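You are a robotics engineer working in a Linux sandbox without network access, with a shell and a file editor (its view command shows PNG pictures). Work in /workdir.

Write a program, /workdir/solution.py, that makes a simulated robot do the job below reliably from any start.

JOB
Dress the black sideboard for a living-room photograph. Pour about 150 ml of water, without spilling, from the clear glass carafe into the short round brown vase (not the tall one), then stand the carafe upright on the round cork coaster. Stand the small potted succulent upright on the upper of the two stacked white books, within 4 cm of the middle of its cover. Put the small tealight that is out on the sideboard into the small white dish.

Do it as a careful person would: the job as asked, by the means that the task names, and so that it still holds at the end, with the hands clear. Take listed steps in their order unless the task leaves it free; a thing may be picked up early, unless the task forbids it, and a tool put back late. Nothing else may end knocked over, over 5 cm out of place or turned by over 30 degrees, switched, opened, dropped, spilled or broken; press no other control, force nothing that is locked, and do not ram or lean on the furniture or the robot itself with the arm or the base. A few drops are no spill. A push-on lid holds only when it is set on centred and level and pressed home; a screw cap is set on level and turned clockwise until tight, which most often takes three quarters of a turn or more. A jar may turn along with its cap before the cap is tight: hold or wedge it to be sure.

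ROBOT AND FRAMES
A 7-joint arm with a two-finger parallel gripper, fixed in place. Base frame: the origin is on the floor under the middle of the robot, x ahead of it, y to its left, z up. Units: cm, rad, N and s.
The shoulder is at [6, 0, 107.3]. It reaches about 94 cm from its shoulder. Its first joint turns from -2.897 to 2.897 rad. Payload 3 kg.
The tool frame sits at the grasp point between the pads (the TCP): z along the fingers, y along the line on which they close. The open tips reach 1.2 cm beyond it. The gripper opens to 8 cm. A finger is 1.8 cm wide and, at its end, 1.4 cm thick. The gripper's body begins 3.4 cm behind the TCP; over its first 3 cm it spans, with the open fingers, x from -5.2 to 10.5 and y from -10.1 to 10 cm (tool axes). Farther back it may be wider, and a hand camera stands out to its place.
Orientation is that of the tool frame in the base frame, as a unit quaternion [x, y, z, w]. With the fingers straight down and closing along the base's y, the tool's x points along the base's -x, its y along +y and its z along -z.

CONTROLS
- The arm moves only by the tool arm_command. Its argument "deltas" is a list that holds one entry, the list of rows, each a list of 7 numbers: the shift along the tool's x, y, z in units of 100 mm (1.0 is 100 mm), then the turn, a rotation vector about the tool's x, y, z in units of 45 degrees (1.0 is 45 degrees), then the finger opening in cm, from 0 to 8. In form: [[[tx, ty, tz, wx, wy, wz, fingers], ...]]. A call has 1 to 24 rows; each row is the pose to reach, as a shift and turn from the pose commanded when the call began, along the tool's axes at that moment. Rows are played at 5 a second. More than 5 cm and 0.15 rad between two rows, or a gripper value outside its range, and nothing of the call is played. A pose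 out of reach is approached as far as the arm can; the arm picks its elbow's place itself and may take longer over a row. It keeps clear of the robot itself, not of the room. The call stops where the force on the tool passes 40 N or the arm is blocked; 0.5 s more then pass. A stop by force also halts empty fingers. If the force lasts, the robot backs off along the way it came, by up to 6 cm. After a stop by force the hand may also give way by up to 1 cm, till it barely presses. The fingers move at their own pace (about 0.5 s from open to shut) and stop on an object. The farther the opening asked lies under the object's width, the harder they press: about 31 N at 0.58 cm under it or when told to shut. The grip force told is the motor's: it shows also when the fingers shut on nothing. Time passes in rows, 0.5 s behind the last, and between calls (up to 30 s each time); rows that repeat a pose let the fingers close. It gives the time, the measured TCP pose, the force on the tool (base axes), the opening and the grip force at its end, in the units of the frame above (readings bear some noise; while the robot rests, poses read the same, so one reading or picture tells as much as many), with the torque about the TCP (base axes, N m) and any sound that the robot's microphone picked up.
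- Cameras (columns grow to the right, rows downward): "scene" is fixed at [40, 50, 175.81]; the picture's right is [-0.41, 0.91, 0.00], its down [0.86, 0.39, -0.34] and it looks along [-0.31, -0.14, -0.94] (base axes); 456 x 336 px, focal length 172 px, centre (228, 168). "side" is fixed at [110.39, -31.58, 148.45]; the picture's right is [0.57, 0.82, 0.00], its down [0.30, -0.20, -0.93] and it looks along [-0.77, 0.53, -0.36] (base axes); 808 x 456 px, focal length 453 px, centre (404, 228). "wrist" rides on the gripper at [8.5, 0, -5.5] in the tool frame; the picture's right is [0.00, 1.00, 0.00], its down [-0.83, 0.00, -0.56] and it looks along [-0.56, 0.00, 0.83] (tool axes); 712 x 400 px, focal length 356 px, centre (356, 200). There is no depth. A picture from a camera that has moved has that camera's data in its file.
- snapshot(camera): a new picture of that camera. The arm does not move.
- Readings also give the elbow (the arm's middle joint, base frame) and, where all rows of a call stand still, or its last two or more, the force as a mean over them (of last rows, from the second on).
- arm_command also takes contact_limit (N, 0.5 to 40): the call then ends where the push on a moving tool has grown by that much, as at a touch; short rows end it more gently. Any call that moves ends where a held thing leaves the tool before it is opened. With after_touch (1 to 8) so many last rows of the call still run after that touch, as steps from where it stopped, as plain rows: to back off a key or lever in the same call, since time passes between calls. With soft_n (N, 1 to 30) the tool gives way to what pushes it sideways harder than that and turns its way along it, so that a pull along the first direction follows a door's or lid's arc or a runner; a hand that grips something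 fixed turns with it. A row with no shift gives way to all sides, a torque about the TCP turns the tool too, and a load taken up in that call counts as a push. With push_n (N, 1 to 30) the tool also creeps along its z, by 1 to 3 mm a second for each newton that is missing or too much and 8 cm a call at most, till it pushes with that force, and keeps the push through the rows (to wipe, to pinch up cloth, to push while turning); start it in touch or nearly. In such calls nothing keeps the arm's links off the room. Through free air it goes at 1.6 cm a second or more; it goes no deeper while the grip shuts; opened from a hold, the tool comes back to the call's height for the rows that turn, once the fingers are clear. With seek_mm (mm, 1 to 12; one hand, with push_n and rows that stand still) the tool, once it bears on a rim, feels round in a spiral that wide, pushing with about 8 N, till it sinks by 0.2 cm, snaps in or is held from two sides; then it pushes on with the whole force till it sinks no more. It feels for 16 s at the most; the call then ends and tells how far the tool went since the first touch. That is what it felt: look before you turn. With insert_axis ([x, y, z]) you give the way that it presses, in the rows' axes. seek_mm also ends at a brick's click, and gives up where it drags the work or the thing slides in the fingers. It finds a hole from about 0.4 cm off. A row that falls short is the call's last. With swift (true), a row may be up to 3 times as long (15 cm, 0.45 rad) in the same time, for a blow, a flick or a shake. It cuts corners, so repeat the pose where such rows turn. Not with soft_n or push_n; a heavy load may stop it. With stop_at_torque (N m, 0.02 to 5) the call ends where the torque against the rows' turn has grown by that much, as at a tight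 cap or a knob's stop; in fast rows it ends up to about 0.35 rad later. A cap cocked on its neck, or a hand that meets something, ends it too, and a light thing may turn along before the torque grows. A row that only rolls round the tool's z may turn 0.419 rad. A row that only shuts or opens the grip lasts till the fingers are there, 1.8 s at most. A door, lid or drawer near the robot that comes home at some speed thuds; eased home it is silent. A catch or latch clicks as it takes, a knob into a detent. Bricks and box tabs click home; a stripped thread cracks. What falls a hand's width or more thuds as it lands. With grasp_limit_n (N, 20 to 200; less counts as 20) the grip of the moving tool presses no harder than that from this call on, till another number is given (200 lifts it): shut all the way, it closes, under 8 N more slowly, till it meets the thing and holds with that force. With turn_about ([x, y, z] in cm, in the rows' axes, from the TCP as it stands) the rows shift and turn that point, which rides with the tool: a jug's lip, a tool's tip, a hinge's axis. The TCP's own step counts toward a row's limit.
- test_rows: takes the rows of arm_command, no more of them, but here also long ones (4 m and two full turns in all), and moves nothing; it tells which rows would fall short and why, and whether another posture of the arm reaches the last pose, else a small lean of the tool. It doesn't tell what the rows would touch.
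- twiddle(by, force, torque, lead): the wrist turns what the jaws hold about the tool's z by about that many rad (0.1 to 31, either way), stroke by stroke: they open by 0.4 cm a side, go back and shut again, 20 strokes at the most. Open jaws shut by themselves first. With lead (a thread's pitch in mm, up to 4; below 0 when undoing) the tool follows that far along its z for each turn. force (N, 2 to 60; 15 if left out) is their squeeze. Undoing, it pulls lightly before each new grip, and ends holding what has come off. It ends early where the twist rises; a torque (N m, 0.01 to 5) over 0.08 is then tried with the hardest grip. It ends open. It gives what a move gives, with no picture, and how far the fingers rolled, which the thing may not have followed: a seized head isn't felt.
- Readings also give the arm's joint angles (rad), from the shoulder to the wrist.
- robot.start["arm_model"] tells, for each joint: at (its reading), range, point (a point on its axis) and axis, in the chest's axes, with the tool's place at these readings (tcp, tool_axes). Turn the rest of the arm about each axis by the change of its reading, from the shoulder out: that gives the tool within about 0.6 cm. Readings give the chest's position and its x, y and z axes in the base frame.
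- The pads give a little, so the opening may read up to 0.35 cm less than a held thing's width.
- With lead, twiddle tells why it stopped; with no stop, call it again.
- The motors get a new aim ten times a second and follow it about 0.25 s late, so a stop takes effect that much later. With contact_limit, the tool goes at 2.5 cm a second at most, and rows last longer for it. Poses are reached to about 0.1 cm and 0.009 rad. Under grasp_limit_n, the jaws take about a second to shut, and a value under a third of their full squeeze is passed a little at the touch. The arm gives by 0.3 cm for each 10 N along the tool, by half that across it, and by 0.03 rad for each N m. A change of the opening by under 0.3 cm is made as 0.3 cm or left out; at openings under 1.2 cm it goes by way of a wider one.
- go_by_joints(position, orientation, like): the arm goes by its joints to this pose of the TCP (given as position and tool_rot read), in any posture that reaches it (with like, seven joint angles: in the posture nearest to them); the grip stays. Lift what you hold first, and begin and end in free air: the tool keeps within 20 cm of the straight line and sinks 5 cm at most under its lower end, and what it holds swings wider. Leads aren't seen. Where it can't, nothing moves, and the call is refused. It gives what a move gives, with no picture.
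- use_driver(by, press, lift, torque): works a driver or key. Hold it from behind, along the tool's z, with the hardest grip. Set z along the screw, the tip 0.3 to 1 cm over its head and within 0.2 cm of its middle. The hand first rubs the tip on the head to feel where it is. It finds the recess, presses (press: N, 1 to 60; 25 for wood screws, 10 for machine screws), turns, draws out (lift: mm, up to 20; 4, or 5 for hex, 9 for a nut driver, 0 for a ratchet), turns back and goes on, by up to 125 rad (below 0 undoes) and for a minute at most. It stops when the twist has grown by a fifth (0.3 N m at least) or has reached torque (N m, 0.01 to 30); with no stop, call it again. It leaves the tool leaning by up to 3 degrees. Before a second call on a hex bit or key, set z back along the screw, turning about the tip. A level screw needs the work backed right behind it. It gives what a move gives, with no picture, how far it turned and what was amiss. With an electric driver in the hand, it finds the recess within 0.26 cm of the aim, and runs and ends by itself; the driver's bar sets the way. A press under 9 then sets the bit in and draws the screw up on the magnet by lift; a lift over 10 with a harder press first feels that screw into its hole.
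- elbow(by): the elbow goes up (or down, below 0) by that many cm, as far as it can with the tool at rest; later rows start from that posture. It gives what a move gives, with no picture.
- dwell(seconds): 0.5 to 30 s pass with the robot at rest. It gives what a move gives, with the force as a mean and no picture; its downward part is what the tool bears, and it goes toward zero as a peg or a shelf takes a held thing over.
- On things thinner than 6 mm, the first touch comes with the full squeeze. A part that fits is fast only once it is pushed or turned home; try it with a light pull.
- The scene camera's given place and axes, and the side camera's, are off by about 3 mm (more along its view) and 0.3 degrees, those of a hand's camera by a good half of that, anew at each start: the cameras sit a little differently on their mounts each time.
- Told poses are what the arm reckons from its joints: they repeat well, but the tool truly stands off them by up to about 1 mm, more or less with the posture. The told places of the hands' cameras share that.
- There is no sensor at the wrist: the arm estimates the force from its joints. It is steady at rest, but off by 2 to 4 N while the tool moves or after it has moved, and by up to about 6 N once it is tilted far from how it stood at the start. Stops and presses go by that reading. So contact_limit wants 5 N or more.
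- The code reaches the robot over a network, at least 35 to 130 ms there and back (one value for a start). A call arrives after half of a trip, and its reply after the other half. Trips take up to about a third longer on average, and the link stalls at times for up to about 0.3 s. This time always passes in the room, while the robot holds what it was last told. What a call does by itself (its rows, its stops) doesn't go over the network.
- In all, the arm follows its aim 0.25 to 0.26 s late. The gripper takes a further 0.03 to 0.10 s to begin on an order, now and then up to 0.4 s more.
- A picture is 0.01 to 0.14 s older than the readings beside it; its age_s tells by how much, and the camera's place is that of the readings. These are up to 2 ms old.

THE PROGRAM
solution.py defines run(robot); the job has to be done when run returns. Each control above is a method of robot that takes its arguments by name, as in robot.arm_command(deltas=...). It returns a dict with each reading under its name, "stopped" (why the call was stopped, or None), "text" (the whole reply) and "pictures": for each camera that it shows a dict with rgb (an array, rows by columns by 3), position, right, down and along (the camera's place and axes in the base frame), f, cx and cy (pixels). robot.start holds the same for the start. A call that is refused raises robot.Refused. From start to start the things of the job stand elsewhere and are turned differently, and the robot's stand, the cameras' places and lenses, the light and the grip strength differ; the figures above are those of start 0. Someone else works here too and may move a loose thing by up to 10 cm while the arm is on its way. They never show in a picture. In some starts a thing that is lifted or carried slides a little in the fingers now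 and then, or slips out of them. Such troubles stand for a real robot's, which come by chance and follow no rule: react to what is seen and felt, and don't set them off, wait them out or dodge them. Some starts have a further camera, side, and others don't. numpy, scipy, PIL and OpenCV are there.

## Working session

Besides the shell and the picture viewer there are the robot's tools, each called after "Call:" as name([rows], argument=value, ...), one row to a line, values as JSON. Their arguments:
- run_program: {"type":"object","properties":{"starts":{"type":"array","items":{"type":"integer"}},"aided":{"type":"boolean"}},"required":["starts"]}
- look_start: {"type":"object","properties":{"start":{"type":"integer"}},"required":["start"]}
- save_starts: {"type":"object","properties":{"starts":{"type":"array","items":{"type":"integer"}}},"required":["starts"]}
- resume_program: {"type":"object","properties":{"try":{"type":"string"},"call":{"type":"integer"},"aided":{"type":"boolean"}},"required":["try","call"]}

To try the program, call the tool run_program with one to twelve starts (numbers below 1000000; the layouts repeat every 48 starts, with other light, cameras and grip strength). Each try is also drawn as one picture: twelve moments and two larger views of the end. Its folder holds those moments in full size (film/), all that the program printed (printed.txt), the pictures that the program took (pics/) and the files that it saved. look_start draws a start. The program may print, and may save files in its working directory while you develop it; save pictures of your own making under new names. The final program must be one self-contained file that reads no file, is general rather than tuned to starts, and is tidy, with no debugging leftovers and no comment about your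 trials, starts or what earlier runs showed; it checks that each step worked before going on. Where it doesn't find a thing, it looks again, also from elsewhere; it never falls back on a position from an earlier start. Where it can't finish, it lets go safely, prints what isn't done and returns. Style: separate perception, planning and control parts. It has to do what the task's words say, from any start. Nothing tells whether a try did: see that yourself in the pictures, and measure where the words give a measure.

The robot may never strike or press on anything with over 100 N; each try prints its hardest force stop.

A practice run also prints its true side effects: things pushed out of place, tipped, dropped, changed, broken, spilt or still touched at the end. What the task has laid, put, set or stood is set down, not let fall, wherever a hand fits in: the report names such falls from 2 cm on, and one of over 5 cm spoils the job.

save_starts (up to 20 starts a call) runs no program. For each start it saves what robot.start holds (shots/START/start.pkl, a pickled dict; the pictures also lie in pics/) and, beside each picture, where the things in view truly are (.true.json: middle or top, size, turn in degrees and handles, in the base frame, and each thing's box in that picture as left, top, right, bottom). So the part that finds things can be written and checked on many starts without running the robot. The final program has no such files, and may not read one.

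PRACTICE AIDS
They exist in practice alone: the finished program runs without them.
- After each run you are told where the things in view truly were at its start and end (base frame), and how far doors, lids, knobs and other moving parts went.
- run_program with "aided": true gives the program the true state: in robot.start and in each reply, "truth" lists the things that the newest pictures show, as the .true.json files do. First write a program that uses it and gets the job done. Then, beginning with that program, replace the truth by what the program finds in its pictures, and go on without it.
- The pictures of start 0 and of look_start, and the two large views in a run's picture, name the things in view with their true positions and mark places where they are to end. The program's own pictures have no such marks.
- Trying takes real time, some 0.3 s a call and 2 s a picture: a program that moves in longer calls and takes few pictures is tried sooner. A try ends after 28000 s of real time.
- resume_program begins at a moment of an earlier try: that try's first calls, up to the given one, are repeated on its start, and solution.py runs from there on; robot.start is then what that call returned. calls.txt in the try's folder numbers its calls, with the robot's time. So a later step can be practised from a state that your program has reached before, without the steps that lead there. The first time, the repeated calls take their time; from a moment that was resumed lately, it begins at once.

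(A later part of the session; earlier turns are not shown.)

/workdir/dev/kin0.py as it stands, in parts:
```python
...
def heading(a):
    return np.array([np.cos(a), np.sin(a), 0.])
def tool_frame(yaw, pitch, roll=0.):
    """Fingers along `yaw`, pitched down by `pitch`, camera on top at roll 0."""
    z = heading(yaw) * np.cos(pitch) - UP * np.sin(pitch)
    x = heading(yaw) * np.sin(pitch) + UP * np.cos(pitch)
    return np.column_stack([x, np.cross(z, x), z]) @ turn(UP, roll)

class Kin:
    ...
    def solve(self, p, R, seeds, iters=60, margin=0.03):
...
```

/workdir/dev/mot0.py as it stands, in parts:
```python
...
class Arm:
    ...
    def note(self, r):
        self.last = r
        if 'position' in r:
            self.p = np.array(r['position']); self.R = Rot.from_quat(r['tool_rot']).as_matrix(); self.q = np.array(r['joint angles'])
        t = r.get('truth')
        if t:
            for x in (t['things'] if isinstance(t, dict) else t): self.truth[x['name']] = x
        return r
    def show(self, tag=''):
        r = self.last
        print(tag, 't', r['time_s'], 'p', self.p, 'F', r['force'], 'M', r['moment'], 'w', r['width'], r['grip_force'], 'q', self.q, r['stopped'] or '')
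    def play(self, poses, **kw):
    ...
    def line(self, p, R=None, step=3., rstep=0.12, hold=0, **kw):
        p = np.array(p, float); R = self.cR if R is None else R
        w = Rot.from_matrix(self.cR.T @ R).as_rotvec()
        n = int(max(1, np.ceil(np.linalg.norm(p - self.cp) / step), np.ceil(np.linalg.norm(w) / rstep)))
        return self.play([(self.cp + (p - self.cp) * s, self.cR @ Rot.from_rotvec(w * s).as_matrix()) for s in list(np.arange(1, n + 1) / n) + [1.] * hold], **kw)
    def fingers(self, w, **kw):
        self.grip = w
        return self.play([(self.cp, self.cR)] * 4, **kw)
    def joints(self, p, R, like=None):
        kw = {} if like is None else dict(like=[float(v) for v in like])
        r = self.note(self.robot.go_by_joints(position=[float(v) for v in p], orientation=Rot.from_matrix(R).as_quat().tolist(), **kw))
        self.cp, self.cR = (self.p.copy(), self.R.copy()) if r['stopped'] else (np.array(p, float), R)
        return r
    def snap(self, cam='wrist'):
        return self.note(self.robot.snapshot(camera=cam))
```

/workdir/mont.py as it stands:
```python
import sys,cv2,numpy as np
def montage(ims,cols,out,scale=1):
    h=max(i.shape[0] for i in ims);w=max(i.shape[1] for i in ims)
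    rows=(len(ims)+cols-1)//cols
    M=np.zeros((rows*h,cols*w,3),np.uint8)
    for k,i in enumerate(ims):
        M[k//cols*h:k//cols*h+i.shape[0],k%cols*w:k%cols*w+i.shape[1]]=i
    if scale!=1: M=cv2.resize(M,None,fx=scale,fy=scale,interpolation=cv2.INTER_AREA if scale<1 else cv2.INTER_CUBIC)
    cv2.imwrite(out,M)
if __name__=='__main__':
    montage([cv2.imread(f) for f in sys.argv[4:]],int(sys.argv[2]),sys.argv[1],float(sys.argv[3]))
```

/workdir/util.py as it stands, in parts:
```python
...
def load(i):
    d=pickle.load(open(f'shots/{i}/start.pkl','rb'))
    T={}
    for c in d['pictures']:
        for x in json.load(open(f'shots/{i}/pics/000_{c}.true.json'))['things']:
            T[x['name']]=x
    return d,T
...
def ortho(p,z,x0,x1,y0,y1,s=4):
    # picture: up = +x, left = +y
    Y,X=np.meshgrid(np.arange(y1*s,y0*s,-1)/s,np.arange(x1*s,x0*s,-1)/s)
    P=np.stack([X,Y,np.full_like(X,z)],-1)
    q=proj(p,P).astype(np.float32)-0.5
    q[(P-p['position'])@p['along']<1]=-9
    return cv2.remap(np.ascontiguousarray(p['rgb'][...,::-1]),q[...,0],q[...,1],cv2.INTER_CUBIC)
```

```bash
cd /workdir; ls runs/003_start25 runs/003_start25/pics | head -40; grep -v "^{'name" runs/003_start25/printed.txt | cut -c1-330 | sed 's/: the force on the tool changed.*//' | head -64; head -5 runs/003_start25/calls.txt
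```

```text
runs/003_start25:
calls.txt
film
film.png
pics
printed.txt
solution.py

runs/003_start25/pics:
000_scene.json
000_scene.png
000_side.json
000_side.png
000_wrist.json
000_wrist.png
002_wrist.json
002_wrist.png
007_side.json
007_side.png
011_side.json
011_side.png
016_side.json
016_side.png
021_side.json
021_side.png
025_side.json
025_side.png
030_side.json
030_side.png
036_side.json
036_side.png
['Refused', 'start']
2.5075693130493164 dict_keys(['stopped', 'text', 'time_s', 'position', 'tool_rot', 'force', 'moment', 'width', 'grip_force', 'joint angles', 'elbow', "joints allow a turn about the tool's z of", 'chest position', 'chest axes', 'truth', 'pictures']) [] time_s: 2.2
position: [41.55, -25.57, 128.22]
tool_rot: [0.0, 1.0, 0.001, 0.0]
force: [2.1, 1.1, 0.8]
moment: [-0.03, 0.25, 0.05]
width: 8.0
grip_force: 0.1
joint angles: [-0.148, -0.384, -0.368, 1.897, -0.134, 1.606, -0.497]
elbow: [0.91, -2.2, 139.5]
joints allow a turn about the tool's z of: [2.618, -4.014]
chest position: [-0.02, 0.01, 107.29]
chest axes: [[1.0, 0.0, 0.0001], [0.0, 1.0, -0.0001], [-0.0001, 0.0001, 1.0]]
1.4165029525756836 dict_keys(['stopped', 'text', 'taken', 'truth', 'pictures']) taken
above t 5.9 p [ 41.59 -25.57 111.14] F [1.1, -0.4, 0.7] M [0.25, 0.13, 0.01] w 0.0 32.1 q [-0.17 -0.39 -0.41  2.34 -0.17  1.17 -0.48] 
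touch 0 t 7.5 p [ 41.64 -25.58 109.92] F [0.9, -0.5, 1.6] M [0.2, 0.14, 0.11] w 0.0 31.5 q [-0.17 -0.38 -0.41  2.37 -0.17  1.14 -0.49] stopped in row 5
time_s: 7.5
position: [41.64, -25.58, 109.92]
tool_rot: [0.0, 1.0, 0.0, 0.0]
force: [0.9, -0.5, 1.6]
moment: [0.2, 0.14, 0.11]
width: 0.0
grip_force: 31.5
joint angles: [-0.175, -0.384, -0.408, 2.367, -0.166, 1.136, -0.487]
elbow: [0.7, -2.42, 139.39]
joints allow a turn about the tool's z of: [2.793, -3.84]
chest position: [-0.01, 0.01, 107.29]
chest axes: [[1.0, 0.0, 0.0], [0.0, 1.0, 0.0], [0.0, 0.0, 1.0]]
stopped in row 5
above t 9.2 p [ 43.59 -25.6  111.23] F [1.3, 1.5, 1.3] M [-0.08, 0.18, 0.02] w 0.0 31.6 q [-0.16 -0.34 -0.4   2.29 -0.14  1.16 -0.48] 
touch 2.0 t 10.7 p [ 43.6  -25.59 109.91] F [-0.1, 1.0, 2.0] M [0.01, -0.01, 0.01] w 0.0 31.8 q [-0.16 -0.33 -0.41  2.32 -0.14  1.13 -0.48] stopped in row 5
above t 12.5 p [ 44.55 -25.61 111.19] F [1.1, -0.5, 0.8] M [0.21, 0.14, 0.02] w 0.0 31.8 q [-0.15 -0.31 -0.4   2.27 -0.13  1.16 -0.48] 
touch 3.0 t 14.3 p [ 44.56 -25.63 109.36] F [1.2, 0.9, 0.7] M [0.0, 0.12, 0.14] w 0.0 32.3 q [-0.15 -0.29 -0.41  2.31 -0.13  1.11 -0.48] stopped in row 6
above t 16.0 p [ 45.37 -25.58 111.17] F [1.4, -0.5, 0.7] M [0.14, 0.12, 0.07] w 0.0 31.8 q [-0.14 -0.29 -0.4   2.25 -0.12  1.16 -0.48] 
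touch 3.8 t 18.2 p [ 45.44 -25.58 108.55] F [0.3, -0.7, 1.4] M [0.22, -0.03, 0.13] w 0.0 31.8 q [-0.15 -0.26 -0.4   2.3  -0.12  1.09 -0.48] stopped in row 8
above t 19.9 p [ 45.95 -25.57 111.19] F [1.5, 1.1, 0.7] M [-0.09, 0.2, -0.01] w 0.0 31.3 q [-0.14 -0.27 -0.39  2.24 -0.11  1.16 -0.48] 
touch 4.4 t 22.3 p [ 45.94 -25.6  108.04] F [1.7, 0.2, 0.9] M [0.0, 0.13, 0.04] w 0.0 31.9 q [-0.14 -0.24 -0.4   2.29 -0.11  1.07 -0.48] stopped in row 9
above t 24.2 p [ 46.52 -25.59 111.15] F [1.5, 0.4, 1.5] M [0.06, 0.13, 0.0] w 0.0 31.5 q [-0.14 -0.26 -0.39  2.22 -0.1   1.16 -0.48] 
touch 4.9 t 27.7 p [ 46.56 -25.58 105.92] F [0.8, 0.2, 1.0] M [0.12, 0.17, 0.03] w 0.0 32.2 q [-0.14 -0.2  -0.4   2.31 -0.09  1.02 -0.49] stopped in row 14
above t 29.6 p [ 46.87 -25.63 111.17] F [0.9, 1.9, -0.2] M [-0.11, 0.08, -0.06] w 0.0 31.8 q [-0.14 -0.24 -0.39  2.21 -0.1   1.16 -0.48] 
touch 5.3 t 34.3 p [ 46.94 -25.64 102.99] F [2.2, 1.7, 0.3] M [0.02, 0.2, 0.06] w 0.0 31.3 q [-0.14 -0.15 -0.41  2.34 -0.07  0.94 -0.5 ] stopped in row 21
table t 41.5 p [ 41.52 -39.65  99.45] F [0.9, -0.2, -0.5] M [0.07, 0.11, 0.0] w 0.0 31.9 q [-0.27  0.06 -0.58  2.22  0.04  0.87 -0.87] stopped in row 12
dwell t 47.3 p [ 41.54 -39.59 138.2 ] F [0.9, 0.2, 1.9] M [0.04, 0.13, -0.04] w 0.0 31.4 q [-0.31  0.11 -0.59  1.13  0.07  1.92 -0.88] 
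dwell t 49.9 p [ 41.54 -39.59 138.2 ] F [0.9, 0.3, 1.9] M [0.04, 0.13, -0.01] w 0.0 31.9 q [-0.31  0.11 -0.59  1.13  0.07  1.92 -0.88] 
dwell t 52.4 p [ 41.54 -39.59 138.2 ] F [1.0, 0.1, 1.6] M [0.05, 0.13, -0.05] w 0.0 31.4 q [-0.31  0.11 -0.59  1.13  0.07  1.92 -0.88] 
time_s: 52.4
position: [41.54, -39.59, 138.2]
tool_rot: [0.0, 1.0, 0.0, 0.001]
force: [1.0, 0.1, 1.6]
mean force: [0.89, 0.15, 1.8]
moment: [0.05, 0.13, -0.05]
width: 0.0
grip_force: 31.4
joint angles: [-0.314, 0.106, -0.59, 1.133, 0.065, 1.918, -0.88]
elbow: [14.28, -7.5, 138.0]
chest position: [-0.01, 0.01, 107.29]
chest axes: [[1.0, 0.0, 0.0], [0.0, 1.0, 0.0], [0.0, 0.0, 1.0]]
1 2.2 s arm_command
2 2.2 s snapshot
3 4.0 s arm_command
4 5.9 s arm_command
5 7.5 s arm_command
```

View /workdir/runs/003_start25/film.png

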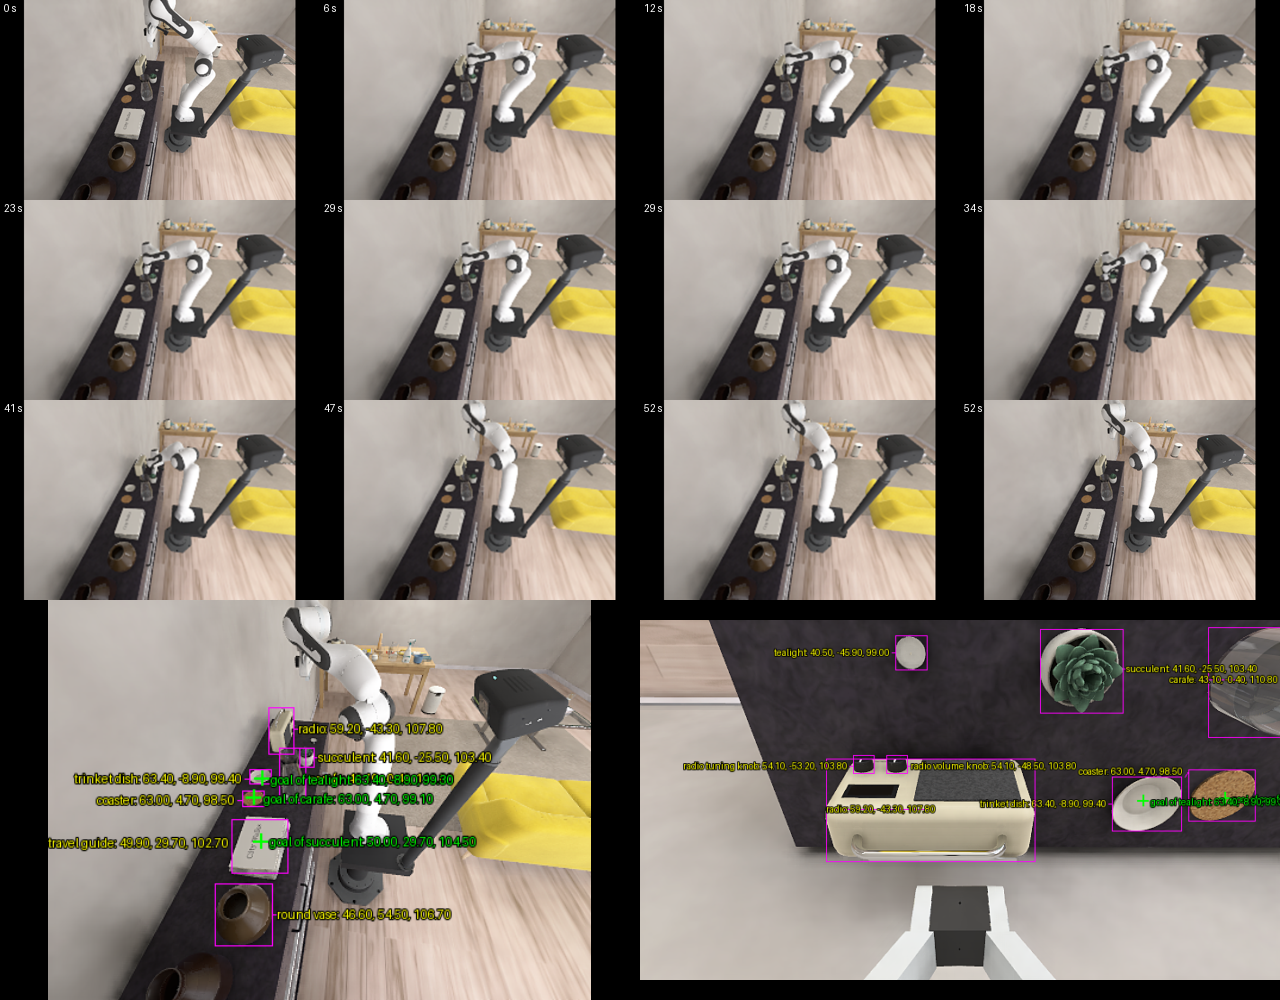

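```bash
cd /workdir; cat > dev/e1.py <<'E'

def run(robot):
    a = Arm(robot); k = Kin(robot.start)
    def S(cam='side'):
        a.snap(cam); t = a.truth['succulent']; print('   ', t['centre'], t['yaw'], t['tilt'], t['foot_top_z'])
        return np.array([*t['centre'][:2], 98.2])
    s = S()
    R = tool_frame(np.pi, np.pi / 2)
    a.line(s + [0, 0, 20], R)
    for h in (10, 9.2, 8.6, 8.1):
        a.line(s + [0, 0, h + 1.], R, step=1, hold=1)
        a.line(s + [0, 0, h], R, step=0.4, contact_limit=5); a.show(f'h {h}')
        a.fingers(0., grasp_limit_n=20); print('width', a.last['width']); a.fingers(8.)
    a.line(s + [0, 0, 6], R, step=0.3, contact_limit=5); a.show('deepest')
    a.line(a.cp + [0, 0, 0.1], R)
    a.fingers(0.); a.show('shut'); S('wrist')
    p = a.cp.copy()
    a.line(p + [0, 0, 1.5], step=0.5); a.note(robot.dwell(seconds=5)); a.show('lifted'); S()
    a.line(p, step=0.3); a.fingers(8.); a.line(s + [0, 0, 15]); s = S()
    for pitch, d, h in ((90, 2.7, 7.3), (70, 3.0, 6.4), (45, 3.3, 5.3)):
        R = tool_frame(0, np.radians(pitch), np.pi) if pitch > 80 else tool_frame(0, np.radians(pitch), np.pi)
        p = s + [-d, 0, h]
        a.line(p - 8 * R[:, 2], R, hold=1)
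        a.line(p, R, step=0.4, contact_limit=5); a.show(f'pitch {pitch}'); S('wrist')
        a.fingers(0.); a.show('shut'); S()
        p = a.cp.copy()
        a.line(p + [0, 0, 1.5], step=0.5); a.show('lifted'); S(); a.note(robot.dwell(seconds=10)); a.show('lifted'); S()
        a.line(p, step=0.3, contact_limit=6); a.fingers(8.); a.line(p - 9 * R[:, 2]); s = S()
E
sed -i "s/r\['stopped'\] or '')/(r['stopped'] or '')[:60])/" dev/mot0.py; cat dev/kin0.py dev/mot0.py dev/e1.py > solution.py
```

```text
(no output)
```

Call:
run_program(starts=[25], aided=true)

```text
start 25: the program ran to its end; ended at 113 s after 68 calls; force stops 0; side effects: none; picture: runs/004_start25/film.png
truly, at the start (base frame, cm): carafe middle [43.1, -0.4, 110.8], turned 174.0 degrees; round vase middle [46.6, 54.5, 106.7], turned -176.0 degrees; coaster middle [63.0, 4.7, 98.5], turned 0.0 degrees; succulent middle [41.6, -25.6, 103.4], turned 150.0 degrees; travel guide middle [49.9, 29.7, 102.7], turned -86.0 degrees; tealight middle [40.5, -45.9, 99.0], turned 10.0 degrees; trinket dish middle [63.4, -8.9, 99.4], turned -113.0 degrees
truly, at the end (base frame, cm): carafe middle [43.1, -0.4, 110.8], turned 174.0 degrees; round vase middle [46.6, 54.5, 106.7], turned -176.0 degrees; coaster middle [63.0, 4.7, 98.5], turned 0.0 degrees; succulent middle [48.1, -26.2, 103.4], turned -179.0 degrees; travel guide middle [49.9, 29.7, 102.7], turned -86.0 degrees; tealight middle [40.5, -45.9, 99.0], turned 10.0 degrees; trinket dish middle [63.4, -8.9, 99.4], turned -113.0 degrees; radio middle [59.2, -43.3, 107.8], turned -90.0 degrees; radio volume knob middle [54.1, -48.5, 103.8], turned to 0.0 degrees (shut 0.0, open 270.0); radio tuning knob middle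 [54.1, -53.2, 103.8], turned to 0.0 degrees (shut 0.0, open 270.0)
truly, parts that move: radio volume knob turns from 0 (shut) to 270 (open) degrees: 0 at the start, 0 to 0 on the way, 0 at the end; radio tuning knob turns from 0 (shut) to 270 (open) degrees: 0 at the start, 0 to 0 on the way, 0 at the end
F [0.3, -0.4, 2.8] M [0.2, 0.04, 0.1] w 8.0 0.1 q [-0.2  -0.41 -0.43  2.5  -0.2   1.03 -0.5 ] 
    [41.7, -25.6, 103.4] 157.0 0 [98.2, 108.7]
shut t 48.4 p [ 39.04 -25.6  105.55] F [0.1, -1.1, 3.8] M [0.32, 0.14, 0.08] w 6.4 19.3 q [-0.2  -0.41 -0.43  2.5  -0.2   1.03 -0.5 ] 
    [42.5, -25.6, 103.4] 154.0 0 [98.2, 108.7]
lifted t 49.7 p [ 38.93 -25.59 106.13] F [0.1, 0.5, 1.0] M [0.08, 0.16, 0.0] w 3.36 1.5 q [-0.2  -0.42 -0.43  2.49 -0.2   1.04 -0.5 ] stopped in row 2: the held thing left the tool; the commande
    [43.6, -25.6, 103.4] 157.0 0 [98.2, 108.7]
lifted t 60.3 p [ 39.01 -25.59 106.15] F [0.1, 0.6, 1.4] M [0.05, 0.03, -0.04] w 0.0 31.8 q [-0.2  -0.42 -0.43  2.49 -0.2   1.04 -0.5 ] 
    [43.9, -25.6, 103.4] 157.0 0 [98.2, 108.7]
    [43.9, -25.6, 103.4] 158.0 0 [98.2, 108.7]
pitch 70 t 70.7 p [ 40.93 -25.64 104.61] F [1.2, 2.5, 1.7] M [-0.14, 0.29, -0.11] w 8.0 0.1 q [-0.14 -0.51 -0.56  2.68 -0.08  0.64 -0.62] 
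    [43.9, -25.6, 103.4] 158.0 0 [98.2, 108.7]
shut t 72.5 p [ 40.88 -25.66 104.65] F [0.9, 3.0, 0.9] M [-0.17, 0.25, -0.08] w 7.18 19.5 q [-0.14 -0.51 -0.56  2.68 -0.07  0.63 -0.62] 
    [43.9, -25.6, 103.4] 158.0 0 [98.2, 108.7]
lifted t 73.8 p [ 40.87 -25.62 106.08] F [1.3, 1.0, -0.2] M [-0.04, 0.15, -0.13] w 5.16 0.1 q [-0.15 -0.53 -0.54  2.66 -0.09  0.68 -0.61] stopped in row 3: the held thing left the tool; the commande
    [44.7, -25.7, 103.5] 155.0 0 [98.2, 108.7]
lifted t 84.4 p [ 40.85 -25.61 106.07] F [-0.6, 0.3, -0.5] M [0.04, 0.06, -0.11] w 0.0 31.9 q [-0.15 -0.54 -0.54  2.66 -0.09  0.67 -0.61] 
    [45.8, -26.4, 103.5] 169.0 0 [98.2, 108.8]
    [45.8, -26.4, 103.4] 169.0 0 [98.2, 108.7]
pitch 45 t 95.0 p [ 42.46 -26.32 103.51] F [1.3, 2.1, -0.4] M [-0.16, 0.26, -0.32] w 8.0 0.0 q [ 0.21 -0.67 -0.99  2.85  0.07  0.11 -0.9 ] 
    [45.8, -26.4, 103.4] 169.0 0 [98.2, 108.7]
shut t 96.7 p [ 42.42 -26.34 103.46] F [1.1, 2.4, -0.2] M [-0.23, 0.26, -0.38] w 4.16 0.6 q [ 0.21 -0.67 -0.99  2.85  0.07  0.11 -0.9 ] stopped in row 1: the held thing left the tool; the commande
    [47.4, -26.3, 103.4] -179.0 0 [98.2, 108.7]
lifted t 97.9 p [ 42.43 -26.38 104.97] F [1.9, 2.5, -0.8] M [-0.14, 0.28, -0.29] w 1.16 0.0 q [ 0.16 -0.68 -0.93  2.84  0.06  0.15 -0.87] 
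    [47.9, -26.4, 103.4] -175.0 0 [98.2, 108.7]
lifted t 108.5 p [ 42.42 -26.38 104.98] F [1.6, 2.3, -1.4] M [-0.13, 0.26, -0.26] w 0.0 0.1 q [ 0.16 -0.68 -0.93  2.84  0.06  0.15 -0.87] 
    [48.0, -26.2, 103.4] -179.0 0 [98.2, 108.7]
    [48.1, -26.2, 103.4] -179.0 0 [98.2, 108.7]
```

```bash
cd /workdir; head -18 runs/004_start25/printed.txt | cut -c1-200; ls runs/004_start25/pics/*.png | head -12 | tr '\n' ' '; python3 mont.py v/a.jpg 2 0.9 $(ls runs/004_start25/pics/*.png | sed -n '5,9p' | sed 3d)
```

```text
    [41.6, -25.6, 103.4] 150.0 0 [98.2, 108.7]
h 10 t 6.6 p [ 41.63 -25.6  108.19] F [0.1, -0.7, 0.8] M [0.17, 0.1, 0.14] w 8.0 0.0 q [-0.17 -0.37 -0.42  2.4  -0.17  1.09 -0.49] 
width 5.36
h 9.2 t 13.9 p [ 41.59 -25.59 107.46] F [0.5, 1.7, 0.2] M [-0.06, 0.09, 0.12] w 8.0 0.1 q [-0.17 -0.36 -0.43  2.42 -0.17  1.06 -0.49] 
width 7.72
h 8.6 t 18.8 p [ 41.59 -25.65 106.8 ] F [-0.1, 1.9, 1.1] M [-0.03, 0.11, -0.01] w 8.0 0.0 q [-0.17 -0.36 -0.43  2.42 -0.16  1.05 -0.5 ] 
width 7.72
h 8.1 t 23.8 p [ 41.6  -25.64 106.32] F [0.4, 0.3, 2.3] M [0.15, 0.08, -0.02] w 8.0 0.1 q [-0.17 -0.35 -0.43  2.43 -0.16  1.04 -0.5 ] 
width 7.72
deepest t 28.0 p [ 41.59 -25.63 105.94] F [0.4, -0.1, 1.0] M [0.15, 0.05, -0.02] w 8.0 0.0 q [-0.17 -0.35 -0.43  2.44 -0.17  1.02 -0.49] stopped in row 4: the force on the tool changed by as much a
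shut t 30.3 p [ 41.6  -25.62 106.04] F [0.3, -0.8, 0.4] M [0.23, 0.0, -0.04] w 7.72 20.0 q [-0.17 -0.35 -0.43  2.44 -0.17  1.03 -0.49] 
    [41.7, -25.6, 103.4] 157.0 0 [98.2, 108.7]
lifted t 37.0 p [ 41.54 -25.61 107.48] F [0.8, 1.1, -4.1] M [0.04, 0.06, 0.01] w 7.72 19.7 q [-0.17 -0.36 -0.42  2.41 -0.17  1.07 -0.49] 
    [41.6, -25.6, 104.9] 157.0 0 [99.6, 110.1]
    [41.7, -25.6, 103.4] 157.0 0 [98.2, 108.7]
pitch 90 t 46.6 p [ 39.06 -25.58 105.49] F [0.3, -0.4, 2.8] M [0.2, 0.04, 0.1] w 8.0 0.1 q [-0.2  -0.41 -0.43  2.5  -0.2   1.03 -0.5 ] 
    [41.7, -25.6, 103.4] 157.0 0 [98.2, 108.7]
shut t 48.4 p [ 39.04 -25.6  105.55] F [0.1, -1.1, 3.8] M [0.32, 0.14, 0.08] w 6.4 19.3 q [-0.2  -0.41 -0.43  2.5  -0.2   1.03 -0.5 ] 
runs/004_start25/pics/000_scene.png runs/004_start25/pics/000_side.png runs/004_start25/pics/000_wrist.png runs/004_start25/pics/001_side.png runs/004_start25/pics/027_wrist.png runs/004_start25/pics/031_side.png runs/004_start25/pics/035_side.png runs/004_start25/pics/039_wrist.png runs/004_start25/pics/042_side.png runs/004_start25/pics/044_side.png runs/004_start25/pics/047_side.png runs/004_start25/pics/051_side.png 
```

View /workdir/v/a.jpg

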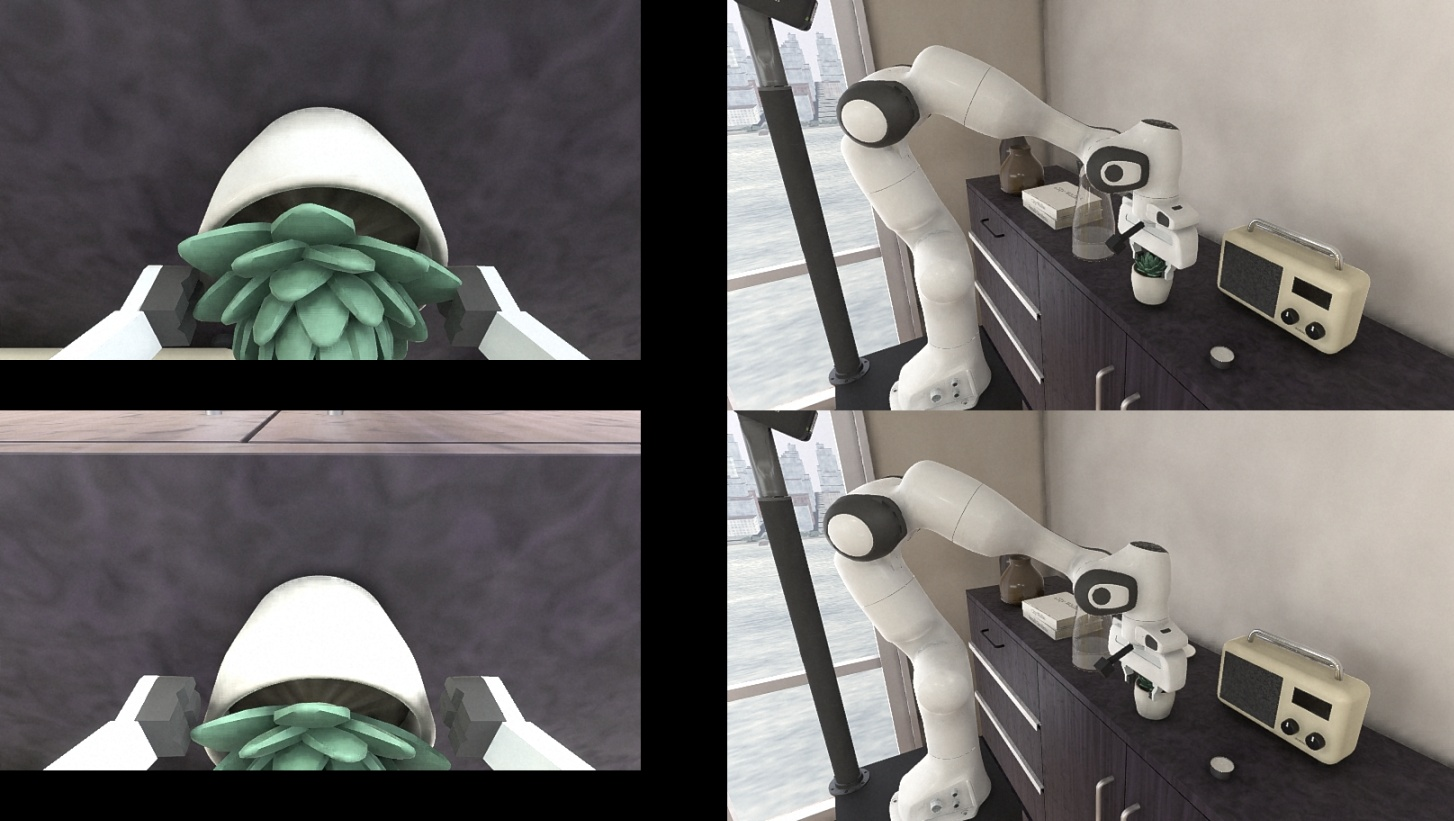

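```bash
cd /workdir; cat > dev/e1.py <<'E'

def run(robot):
    a = Arm(robot); k = Kin(robot.start)
    def S(cam='wrist'):
        if cam: a.snap(cam)
        t = a.truth['succulent']; print('   ', t['centre'], t['yaw'], t['tilt'], t['foot_top_z'])
        return np.array([*t['centre'][:2], 98.2])
    s = S(None)
    R = tool_frame(np.pi, np.pi / 2)
    a.line(s + [0, 0, 30], R)
    a.line(s + [4, 0, 28], tool_frame(0, np.radians(90+34), np.pi), hold=2); S()
    a.line(s + [0, 0, 20], R, hold=2); S()
    for rel in range(-60, 120, 12):
        R = tool_frame(np.radians(a.truth['succulent']['yaw'] + rel), np.pi / 2)
        a.line(s + [0, 0, 12], R, hold=1)
        r = a.line(s + [0, 0, 8.2], R, step=0.4, contact_limit=6); h = a.p[2] - 98.2
        a.fingers(0., grasp_limit_n=20); print('rel', rel, 'h %.2f' % h, 'width', a.last['width'], end=''); s2 = S(); a.fingers(8.)
        a.line(s + [0, 0, 12], R, step=1.5); s = s2
E
cat dev/kin0.py dev/mot0.py dev/e1.py > solution.py
```

```text
(no output)
```

Call:
run_program(starts=[25], aided=true)

```text
start 25: the program ran to its end; ended at 136 s after 95 calls; force stops 0; side effects: none; picture: runs/005_start25/film.png
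truly, at the start (base frame, cm): carafe middle [43.1, -0.4, 110.8], turned 174.0 degrees; round vase middle [46.6, 54.5, 106.7], turned -176.0 degrees; coaster middle [63.0, 4.7, 98.5], turned 0.0 degrees; succulent middle [41.6, -25.6, 103.4], turned 150.0 degrees; travel guide middle [49.9, 29.7, 102.7], turned -86.0 degrees; tealight middle [40.5, -45.9, 99.0], turned 10.0 degrees; trinket dish middle [63.4, -8.9, 99.4], turned -113.0 degrees
truly, at the end (base frame, cm): carafe middle [43.1, -0.4, 110.8], turned 174.0 degrees; round vase middle [46.6, 54.5, 106.7], turned -176.0 degrees; coaster middle [63.0, 4.7, 98.5], turned 0.0 degrees; succulent middle [41.7, -26.1, 103.4], turned 151.0 degrees; travel guide middle [49.9, 29.7, 102.7], turned -86.0 degrees; tealight middle [40.5, -45.9, 99.0], turned 10.0 degrees; trinket dish middle [63.4, -8.9, 99.4], turned -113.0 degrees; radio middle [59.2, -43.3, 107.8], turned -90.0 degrees; radio volume knob middle [54.1, -48.5, 103.8], turned to 0.0 degrees (shut 0.0, open 270.0); radio tuning knob middle [54.1, -53.2, 103.8], turned to 0.0 degrees (shut 0.0, open 270.0)
truly, parts that move: radio volume knob turns from 0 (shut) to 270 (open) degrees: 0 at the start, 0 to 0 on the way, 0 at the end; radio tuning knob turns from 0 (shut) to 270 (open) degrees: 0 at the start, 0 to 0 on the way, 0 at the end
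    [41.6, -25.6, 103.4] 150.0 0 [98.2, 108.7]
    [41.6, -25.6, 103.4] 150.0 0 [98.2, 108.7]
    [41.6, -25.6, 103.4] 150.0 0 [98.2, 108.7]
rel -60 h 9.34 width 6.88    [41.7, -25.6, 103.5] 153.0 0 [98.2, 108.7]
rel -48 h 9.49 width 6.8    [41.8, -25.7, 103.4] 156.0 0 [98.2, 108.7]
rel -36 h 9.44 width 7.08    [41.8, -25.7, 103.4] 155.0 0 [98.2, 108.7]
rel -24 h 8.18 width 7.76    [41.8, -25.7, 103.5] 154.0 0 [98.2, 108.7]
rel -12 h 9.38 width 6.9    [41.8, -25.8, 103.4] 157.0 0 [98.2, 108.7]
rel 0 h 9.50 width 6.76    [41.9, -25.9, 103.4] 159.0 0 [98.2, 108.7]
rel 12 h 9.50 width 6.6    [41.9, -26.0, 103.4] 157.0 0 [98.2, 108.7]
rel 24 h 8.20 width 7.76    [41.9, -26.0, 103.4] 156.0 0 [98.2, 108.7]
rel 36 h 9.47 width 6.9    [41.9, -26.0, 103.4] 157.0 0 [98.2, 108.7]
rel 48 h 9.48 width 6.94    [41.9, -26.0, 103.4] 157.0 0 [98.2, 108.7]
rel 60 h 9.37 width 6.62    [41.9, -26.0, 103.4] 153.0 0 [98.2, 108.7]
rel 72 h 9.28 width 6.96    [41.8, -26.0, 103.4] 154.0 0 [98.2, 108.7]
rel 84 h 9.48 width 6.9    [41.8, -26.1, 103.4] 155.0 0 [98.2, 108.7]
rel 96 h 9.49 width 7.08    [41.7, -26.0, 103.4] 155.0 0 [98.2, 108.7]
rel 108 h 9.31 width 6.8    [41.7, -26.1, 103.4] 152.0 0 [98.2, 108.7]
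```

```bash
cd /workdir; cat >> util.py <<'E'
def pic(f):
    p=json.load(open(f[:-4]+'.json'))
    for k in ('position','right','down','along'): p[k]=np.array(p[k])
    p['rgb']=cv2.imread(f)[...,::-1].copy()
    return p
E
ls runs/005_start25/pics | head -14 | tr '\n' ' '; python3 -c "
from util import *
fs=sorted(glob.glob('runs/005_start25/pics/*wrist.png'))
ims=[]
for f in fs[1:3]:
    p=pic(f);print(p['position'],p['along'])
    im=ortho(p,98.2+7.9,41.6-6,41.6+6,-25.6-6,-25.6+6,60)
    cv2.circle(im,(360,360),240,(0,0,255),1)
    for r in (-23,24):
        a=np.radians(150+r+90);d=np.array([-np.sin(a),-np.cos(a)]);n=np.array([-d[1],d[0]])
        for s in (1,-1):
            c=360+s*d*3.88*60;cv2.line(im,tuple((c+n*54).astype(int)),tuple((c-n*54).astype(int)),(255,0,0),2)
    ims.append(im)
montage(ims,2,'v/a.jpg')
"
```

```text
000_scene.json 000_scene.png 000_side.json 000_side.png 000_wrist.json 000_wrist.png 003_wrist.json 003_wrist.png 006_wrist.json 006_wrist.png 011_wrist.json 011_wrist.png 018_wrist.json 018_wrist.png [ 41.61 -25.66 135.39] [ 7.2e-03  6.0e-04 -1.0e+00]
[ 33.14 -25.61 123.64] [ 0.5639  0.0014 -0.8259]
```

View /workdir/v/a.jpg

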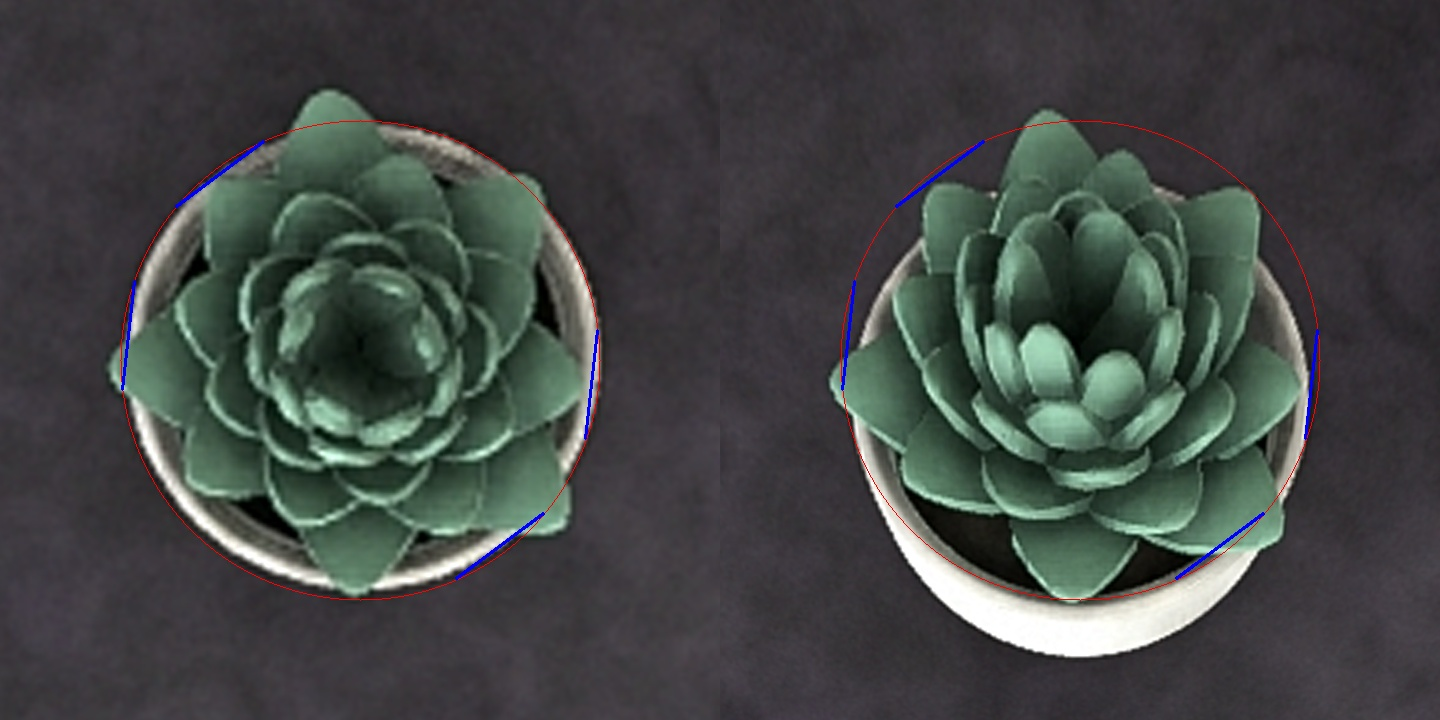

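```bash
cd /workdir; cat > dev/e1.py <<'E'

def run(robot):
    a = Arm(robot); k = Kin(robot.start); rng = np.random.default_rng(0)
    def S(cam='wrist', n='succulent'):
        if cam: a.snap(cam)
        t = a.truth[n]; print('   ', {x: y for x, y in t.items() if x not in ('name', 'size', 'box')})
        return np.array([*t['centre'][:2], 98.2])
    def W(tag, s=4):
        r = a.note(robot.dwell(seconds=s)); print(tag, 'mean', r.get('mean force'), 'M', r['moment'], 'w', r['width'], 'q', a.q, 'err', Rot.from_matrix(a.cR.T @ a.R).as_rotvec() * 57.3, r.get('sound', ''))
    s = S(None)
    for yaw, off in ((120, 0.3), (150, -0.3), (195, 0.5), (215, 0)):
        R = tool_frame(np.radians(yaw), np.pi / 2); e = R[:, 1] * off
        a.line(s + e + [0, 0, 13] - 3 * R[:, 0], R, hold=1)
        a.line(s + e + [0, 0, 8.1] - 3 * R[:, 0], R, step=0.5, contact_limit=6)
        a.line(s + e + [0, 0, 8.1], R, step=0.4, contact_limit=6); a.show('in')
        a.fingers(0., grasp_limit_n=20); print('yaw', yaw, 'width', a.last['width'], end=''); s = S(); a.fingers(8.)
        a.line(a.cp + [0, 0, 5], R, step=1.)
    a.line(a.cp + [0, 0, 28])
    c = S(None, 'carafe'); v = S(None, 'round vase')
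    R = tool_frame(np.radians(70), 0); p = c + [0, 0, 20] - 0.5 * R[:, 2]
    pre = p - 10 * R[:, 2] + [0, 0, 10]
    q, ok = k.solve(pre, R, [[-0.6, -0.5, 0.06, 2.6, 1.57, 1.7, 0.95]]); print(q, ok)
    r = a.joints(pre, R, q[0]); a.show('joints')
    a.line(p - 10 * R[:, 2], hold=2); a.show('pre'); S('wrist', 'carafe')
    a.line(p, step=0.5, contact_limit=6); a.show('at'); S('wrist', 'carafe'); W('open')
    a.fingers(0., grasp_limit_n=200); a.show('shut'); S('wrist', 'carafe'); S('side', 'carafe')
    a.line(p + [0, 0, 12], step=1); W('lifted'); S('wrist', 'carafe')
    yaw = np.radians(70); left = heading(yaw + np.pi / 2)
    lip = np.array([5.2, -4.1, 0.5])
    def pose(deg):
        R = tool_frame(yaw, 0, -np.radians(deg)); u = max(0, 1 - deg / 70)
        return v + [0, 0, 20.1 + 17 * u] - left * (1.2 + 8 * u) - R @ lip, R
    a.line(*pose(0), step=2); W('by vase')
    a.play([pose(d) for d in range(0, 61, 3)]); W('60'); S('wrist', 'carafe')
    d0 = 60
    for d in (66, 72, 76, 79, 82, 85, 88, 91):
        a.play([pose(x) for x in np.linspace(d0, d, 7)[1:]]); d0 = d; S('wrist', 'carafe'); a.snap('side')
        W(str(d), 2); W(str(d), 4)
    print(a.last['text'], a.truth['round vase'])
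    a.play([pose(d) for d in range(90, -1, -3)]); W('upright'); S('side', 'carafe')
    a.line(p + [0, 0, 12], R, step=2); a.line(p + [0, 0, 1.5], R, step=1.5, hold=1); a.line(p - [0, 0, 1], step=0.2, contact_limit=6); a.show('down')
    a.fingers(8.); a.line(p - 10 * R[:, 2], step=1); S('side', 'carafe')
E
cat dev/kin0.py dev/mot0.py dev/e1.py > solution.py
```

```text
(no output)
```

Call:
run_program(starts=[25], aided=true)

```text
start 25: the program ran to its end; ended at 193 s after 98 calls; force stops 0; side effects: succulent was let fall 4 cm into its place; picture: runs/006_start25/film.png
truly, at the start (base frame, cm): carafe middle [43.1, -0.4, 110.8], turned 174.0 degrees; round vase middle [46.6, 54.5, 106.7], turned -176.0 degrees; coaster middle [63.0, 4.7, 98.5], turned 0.0 degrees; succulent middle [41.6, -25.6, 103.4], turned 150.0 degrees; travel guide middle [49.9, 29.7, 102.7], turned -86.0 degrees; tealight middle [40.5, -45.9, 99.0], turned 10.0 degrees; trinket dish middle [63.4, -8.9, 99.4], turned -113.0 degrees
truly, at the end (base frame, cm): carafe middle [41.4, -2.3, 110.8], turned -165.0 degrees; round vase middle [46.6, 54.5, 106.7], turned -176.0 degrees; coaster middle [63.0, 4.7, 98.5], turned 0.0 degrees; succulent middle [41.7, -23.2, 103.4], turned 171.0 degrees; travel guide middle [49.9, 29.7, 102.7], turned -86.0 degrees; tealight middle [40.5, -45.9, 99.0], turned 10.0 degrees; trinket dish middle [63.4, -8.9, 99.4], turned -113.0 degrees; radio middle [59.2, -43.3, 107.8], turned -90.0 degrees; radio volume knob middle [54.1, -48.5, 103.8], turned to 0.0 degrees (shut 0.0, open 270.0); travel guide cover middle [50.2, 29.7, 104.0], turned to -0.0 degrees (shut 0.0, open 178.0); gardening book cover middle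 [50.2, 29.7, 101.0], turned to -0.0 degrees (shut 0.0, open 178.0)
truly, parts that move: radio volume knob turns from 0 (shut) to 270 (open) degrees: 0 at the start, 0 to 0 on the way, 0 at the end; radio tuning knob turns from 0 (shut) to 270 (open) degrees: 0 at the start, 0 to 0 on the way, 0 at the end; travel guide cover turns from 0 (shut) to 178 (open) degrees: -0 at the start, -0 to -0 on the way, -0 at the end; gardening book cover turns from 0 (shut) to 178 (open) degrees: -0 at the start, -0 to -0 on the way, -0 at the end; top drawer slides from 0 (shut) to 300 (open) mm: 0 at the start, 0 to 0 on the way, 0 at the end
 q [-0.06  0.13  0.88  1.95  2.32  0.57 -0.74] err [ 0.06 -0.15  0.2 ] 
    {'centre': [60.0, 49.7, 120.6], 'yaw': -143.0, 'tilt': 82, 'foot_top_z': [112.3, 128.9]}
82 mean [0.53, 0.85, -5.71] M [-0.11, 1.67, -0.03] w 6.9 q [-0.06  0.12  0.87  1.95  2.33  0.57 -0.8 ] err [-0.16 -0.16  0.01] 
82 mean [0.57, 0.83, -5.69] M [-0.12, 1.69, 0.01] w 6.9 q [-0.06  0.12  0.87  1.95  2.33  0.57 -0.8 ] err [-0.16 -0.16  0.01] 
    {'centre': [59.8, 49.8, 121.2], 'yaw': -133.0, 'tilt': 85, 'foot_top_z': [113.4, 128.9]}
85 mean [1.31, 1.57, -6.66] M [0.04, 1.63, -0.08] w 6.9 q [-0.05  0.11  0.87  1.95  2.32  0.58 -0.83] err [-0.06  0.2   0.2 ] 
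85 mean [1.33, 1.57, -6.51] M [0.03, 1.59, -0.05] w 6.9 q [-0.05  0.11  0.87  1.95  2.32  0.58 -0.83] err [-0.06  0.2   0.2 ] 
    {'centre': [59.7, 49.8, 121.9], 'yaw': -120.0, 'tilt': 88, 'foot_top_z': [114.9, 129.0]}
88 mean [0.35, 1.32, -5.81] M [0.08, 1.44, -0.07] w 6.9 q [-0.05  0.1   0.86  1.95  2.32  0.57 -0.88] err [ 0.09  0.05 -0.12] 
88 mean [0.35, 1.34, -5.43] M [0.05, 1.43, -0.06] w 6.9 q [-0.05  0.1   0.86  1.95  2.32  0.57 -0.88] err [ 0.09  0.05 -0.12] 
    {'centre': [59.5, 49.9, 122.5], 'yaw': -108.0, 'tilt': 91, 'foot_top_z': [115.8, 129.3]}
91 mean [0.35, 1.1, -5.67] M [0.12, 1.37, -0.09] w 6.9 q [-0.04  0.09  0.86  1.95  2.32  0.57 -0.93] err [0.   0.04 0.09] 
91 mean [0.32, 1.1, -5.38] M [0.1, 1.34, -0.1] w 6.9 q [-0.04  0.09  0.86  1.95  2.32  0.57 -0.93] err [0.   0.04 0.09] 
time_s: 165.7
position: [52.42, 51.89, 122.44]
tool_rot: [0.117, 0.697, 0.695, 0.128]
force: [0.4, 1.1, -5.3]
mean force: [0.32, 1.1, -5.38]
moment: [0.1, 1.34, -0.1]
width: 6.9
grip_force: 39.9
joint angles: [-0.042, 0.093, 0.862, 1.95, 2.323, 0.567, -0.93]
elbow: [14.5, 5.9, 138.3]
chest position: [0.0, 0.02, 107.29]
chest axes: [[1.0, 0.0, -0.0001], [0.0, 1.0, -0.0001], [0.0001, 0.0001, 1.0]] {'name': 'round vase', 'centre': [46.6, 54.5, 106.7], 'size': [16.0, 15.6, 17.1], 'yaw': -176.0, 'tilt': 0, 'foot_top_z': [98.2, 115.3]}
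upright mean [0.84, 2.01, -4.07] M [-0.38, 0.63, -0.05] w 6.9 q [-0.23  0.2   1.02  1.74  1.97  0.47  0.94] err [-0.15  0.    0.  ] 
    {'centre': [59.2, 50.1, 122.8], 'yaw': 173.0, 'tilt': 1, 'foot_top_z': [110.0, 135.6]}
down t 188.9 p [ 42.92  -0.87 118.22] F [0.6, 0.9, -3.5] M [-0.18, 0.57, -0.06] w 6.9 40.4 q [-0.61 -0.46 -0.04  2.66  1.38  1.8   0.93] stopped in row 10: the force on the tool changed by as much 
    {'centre': [41.4, -2.3, 110.8], 'yaw': -165.0, 'tilt': 0, 'foot_top_z': [98.2, 123.4]}
```

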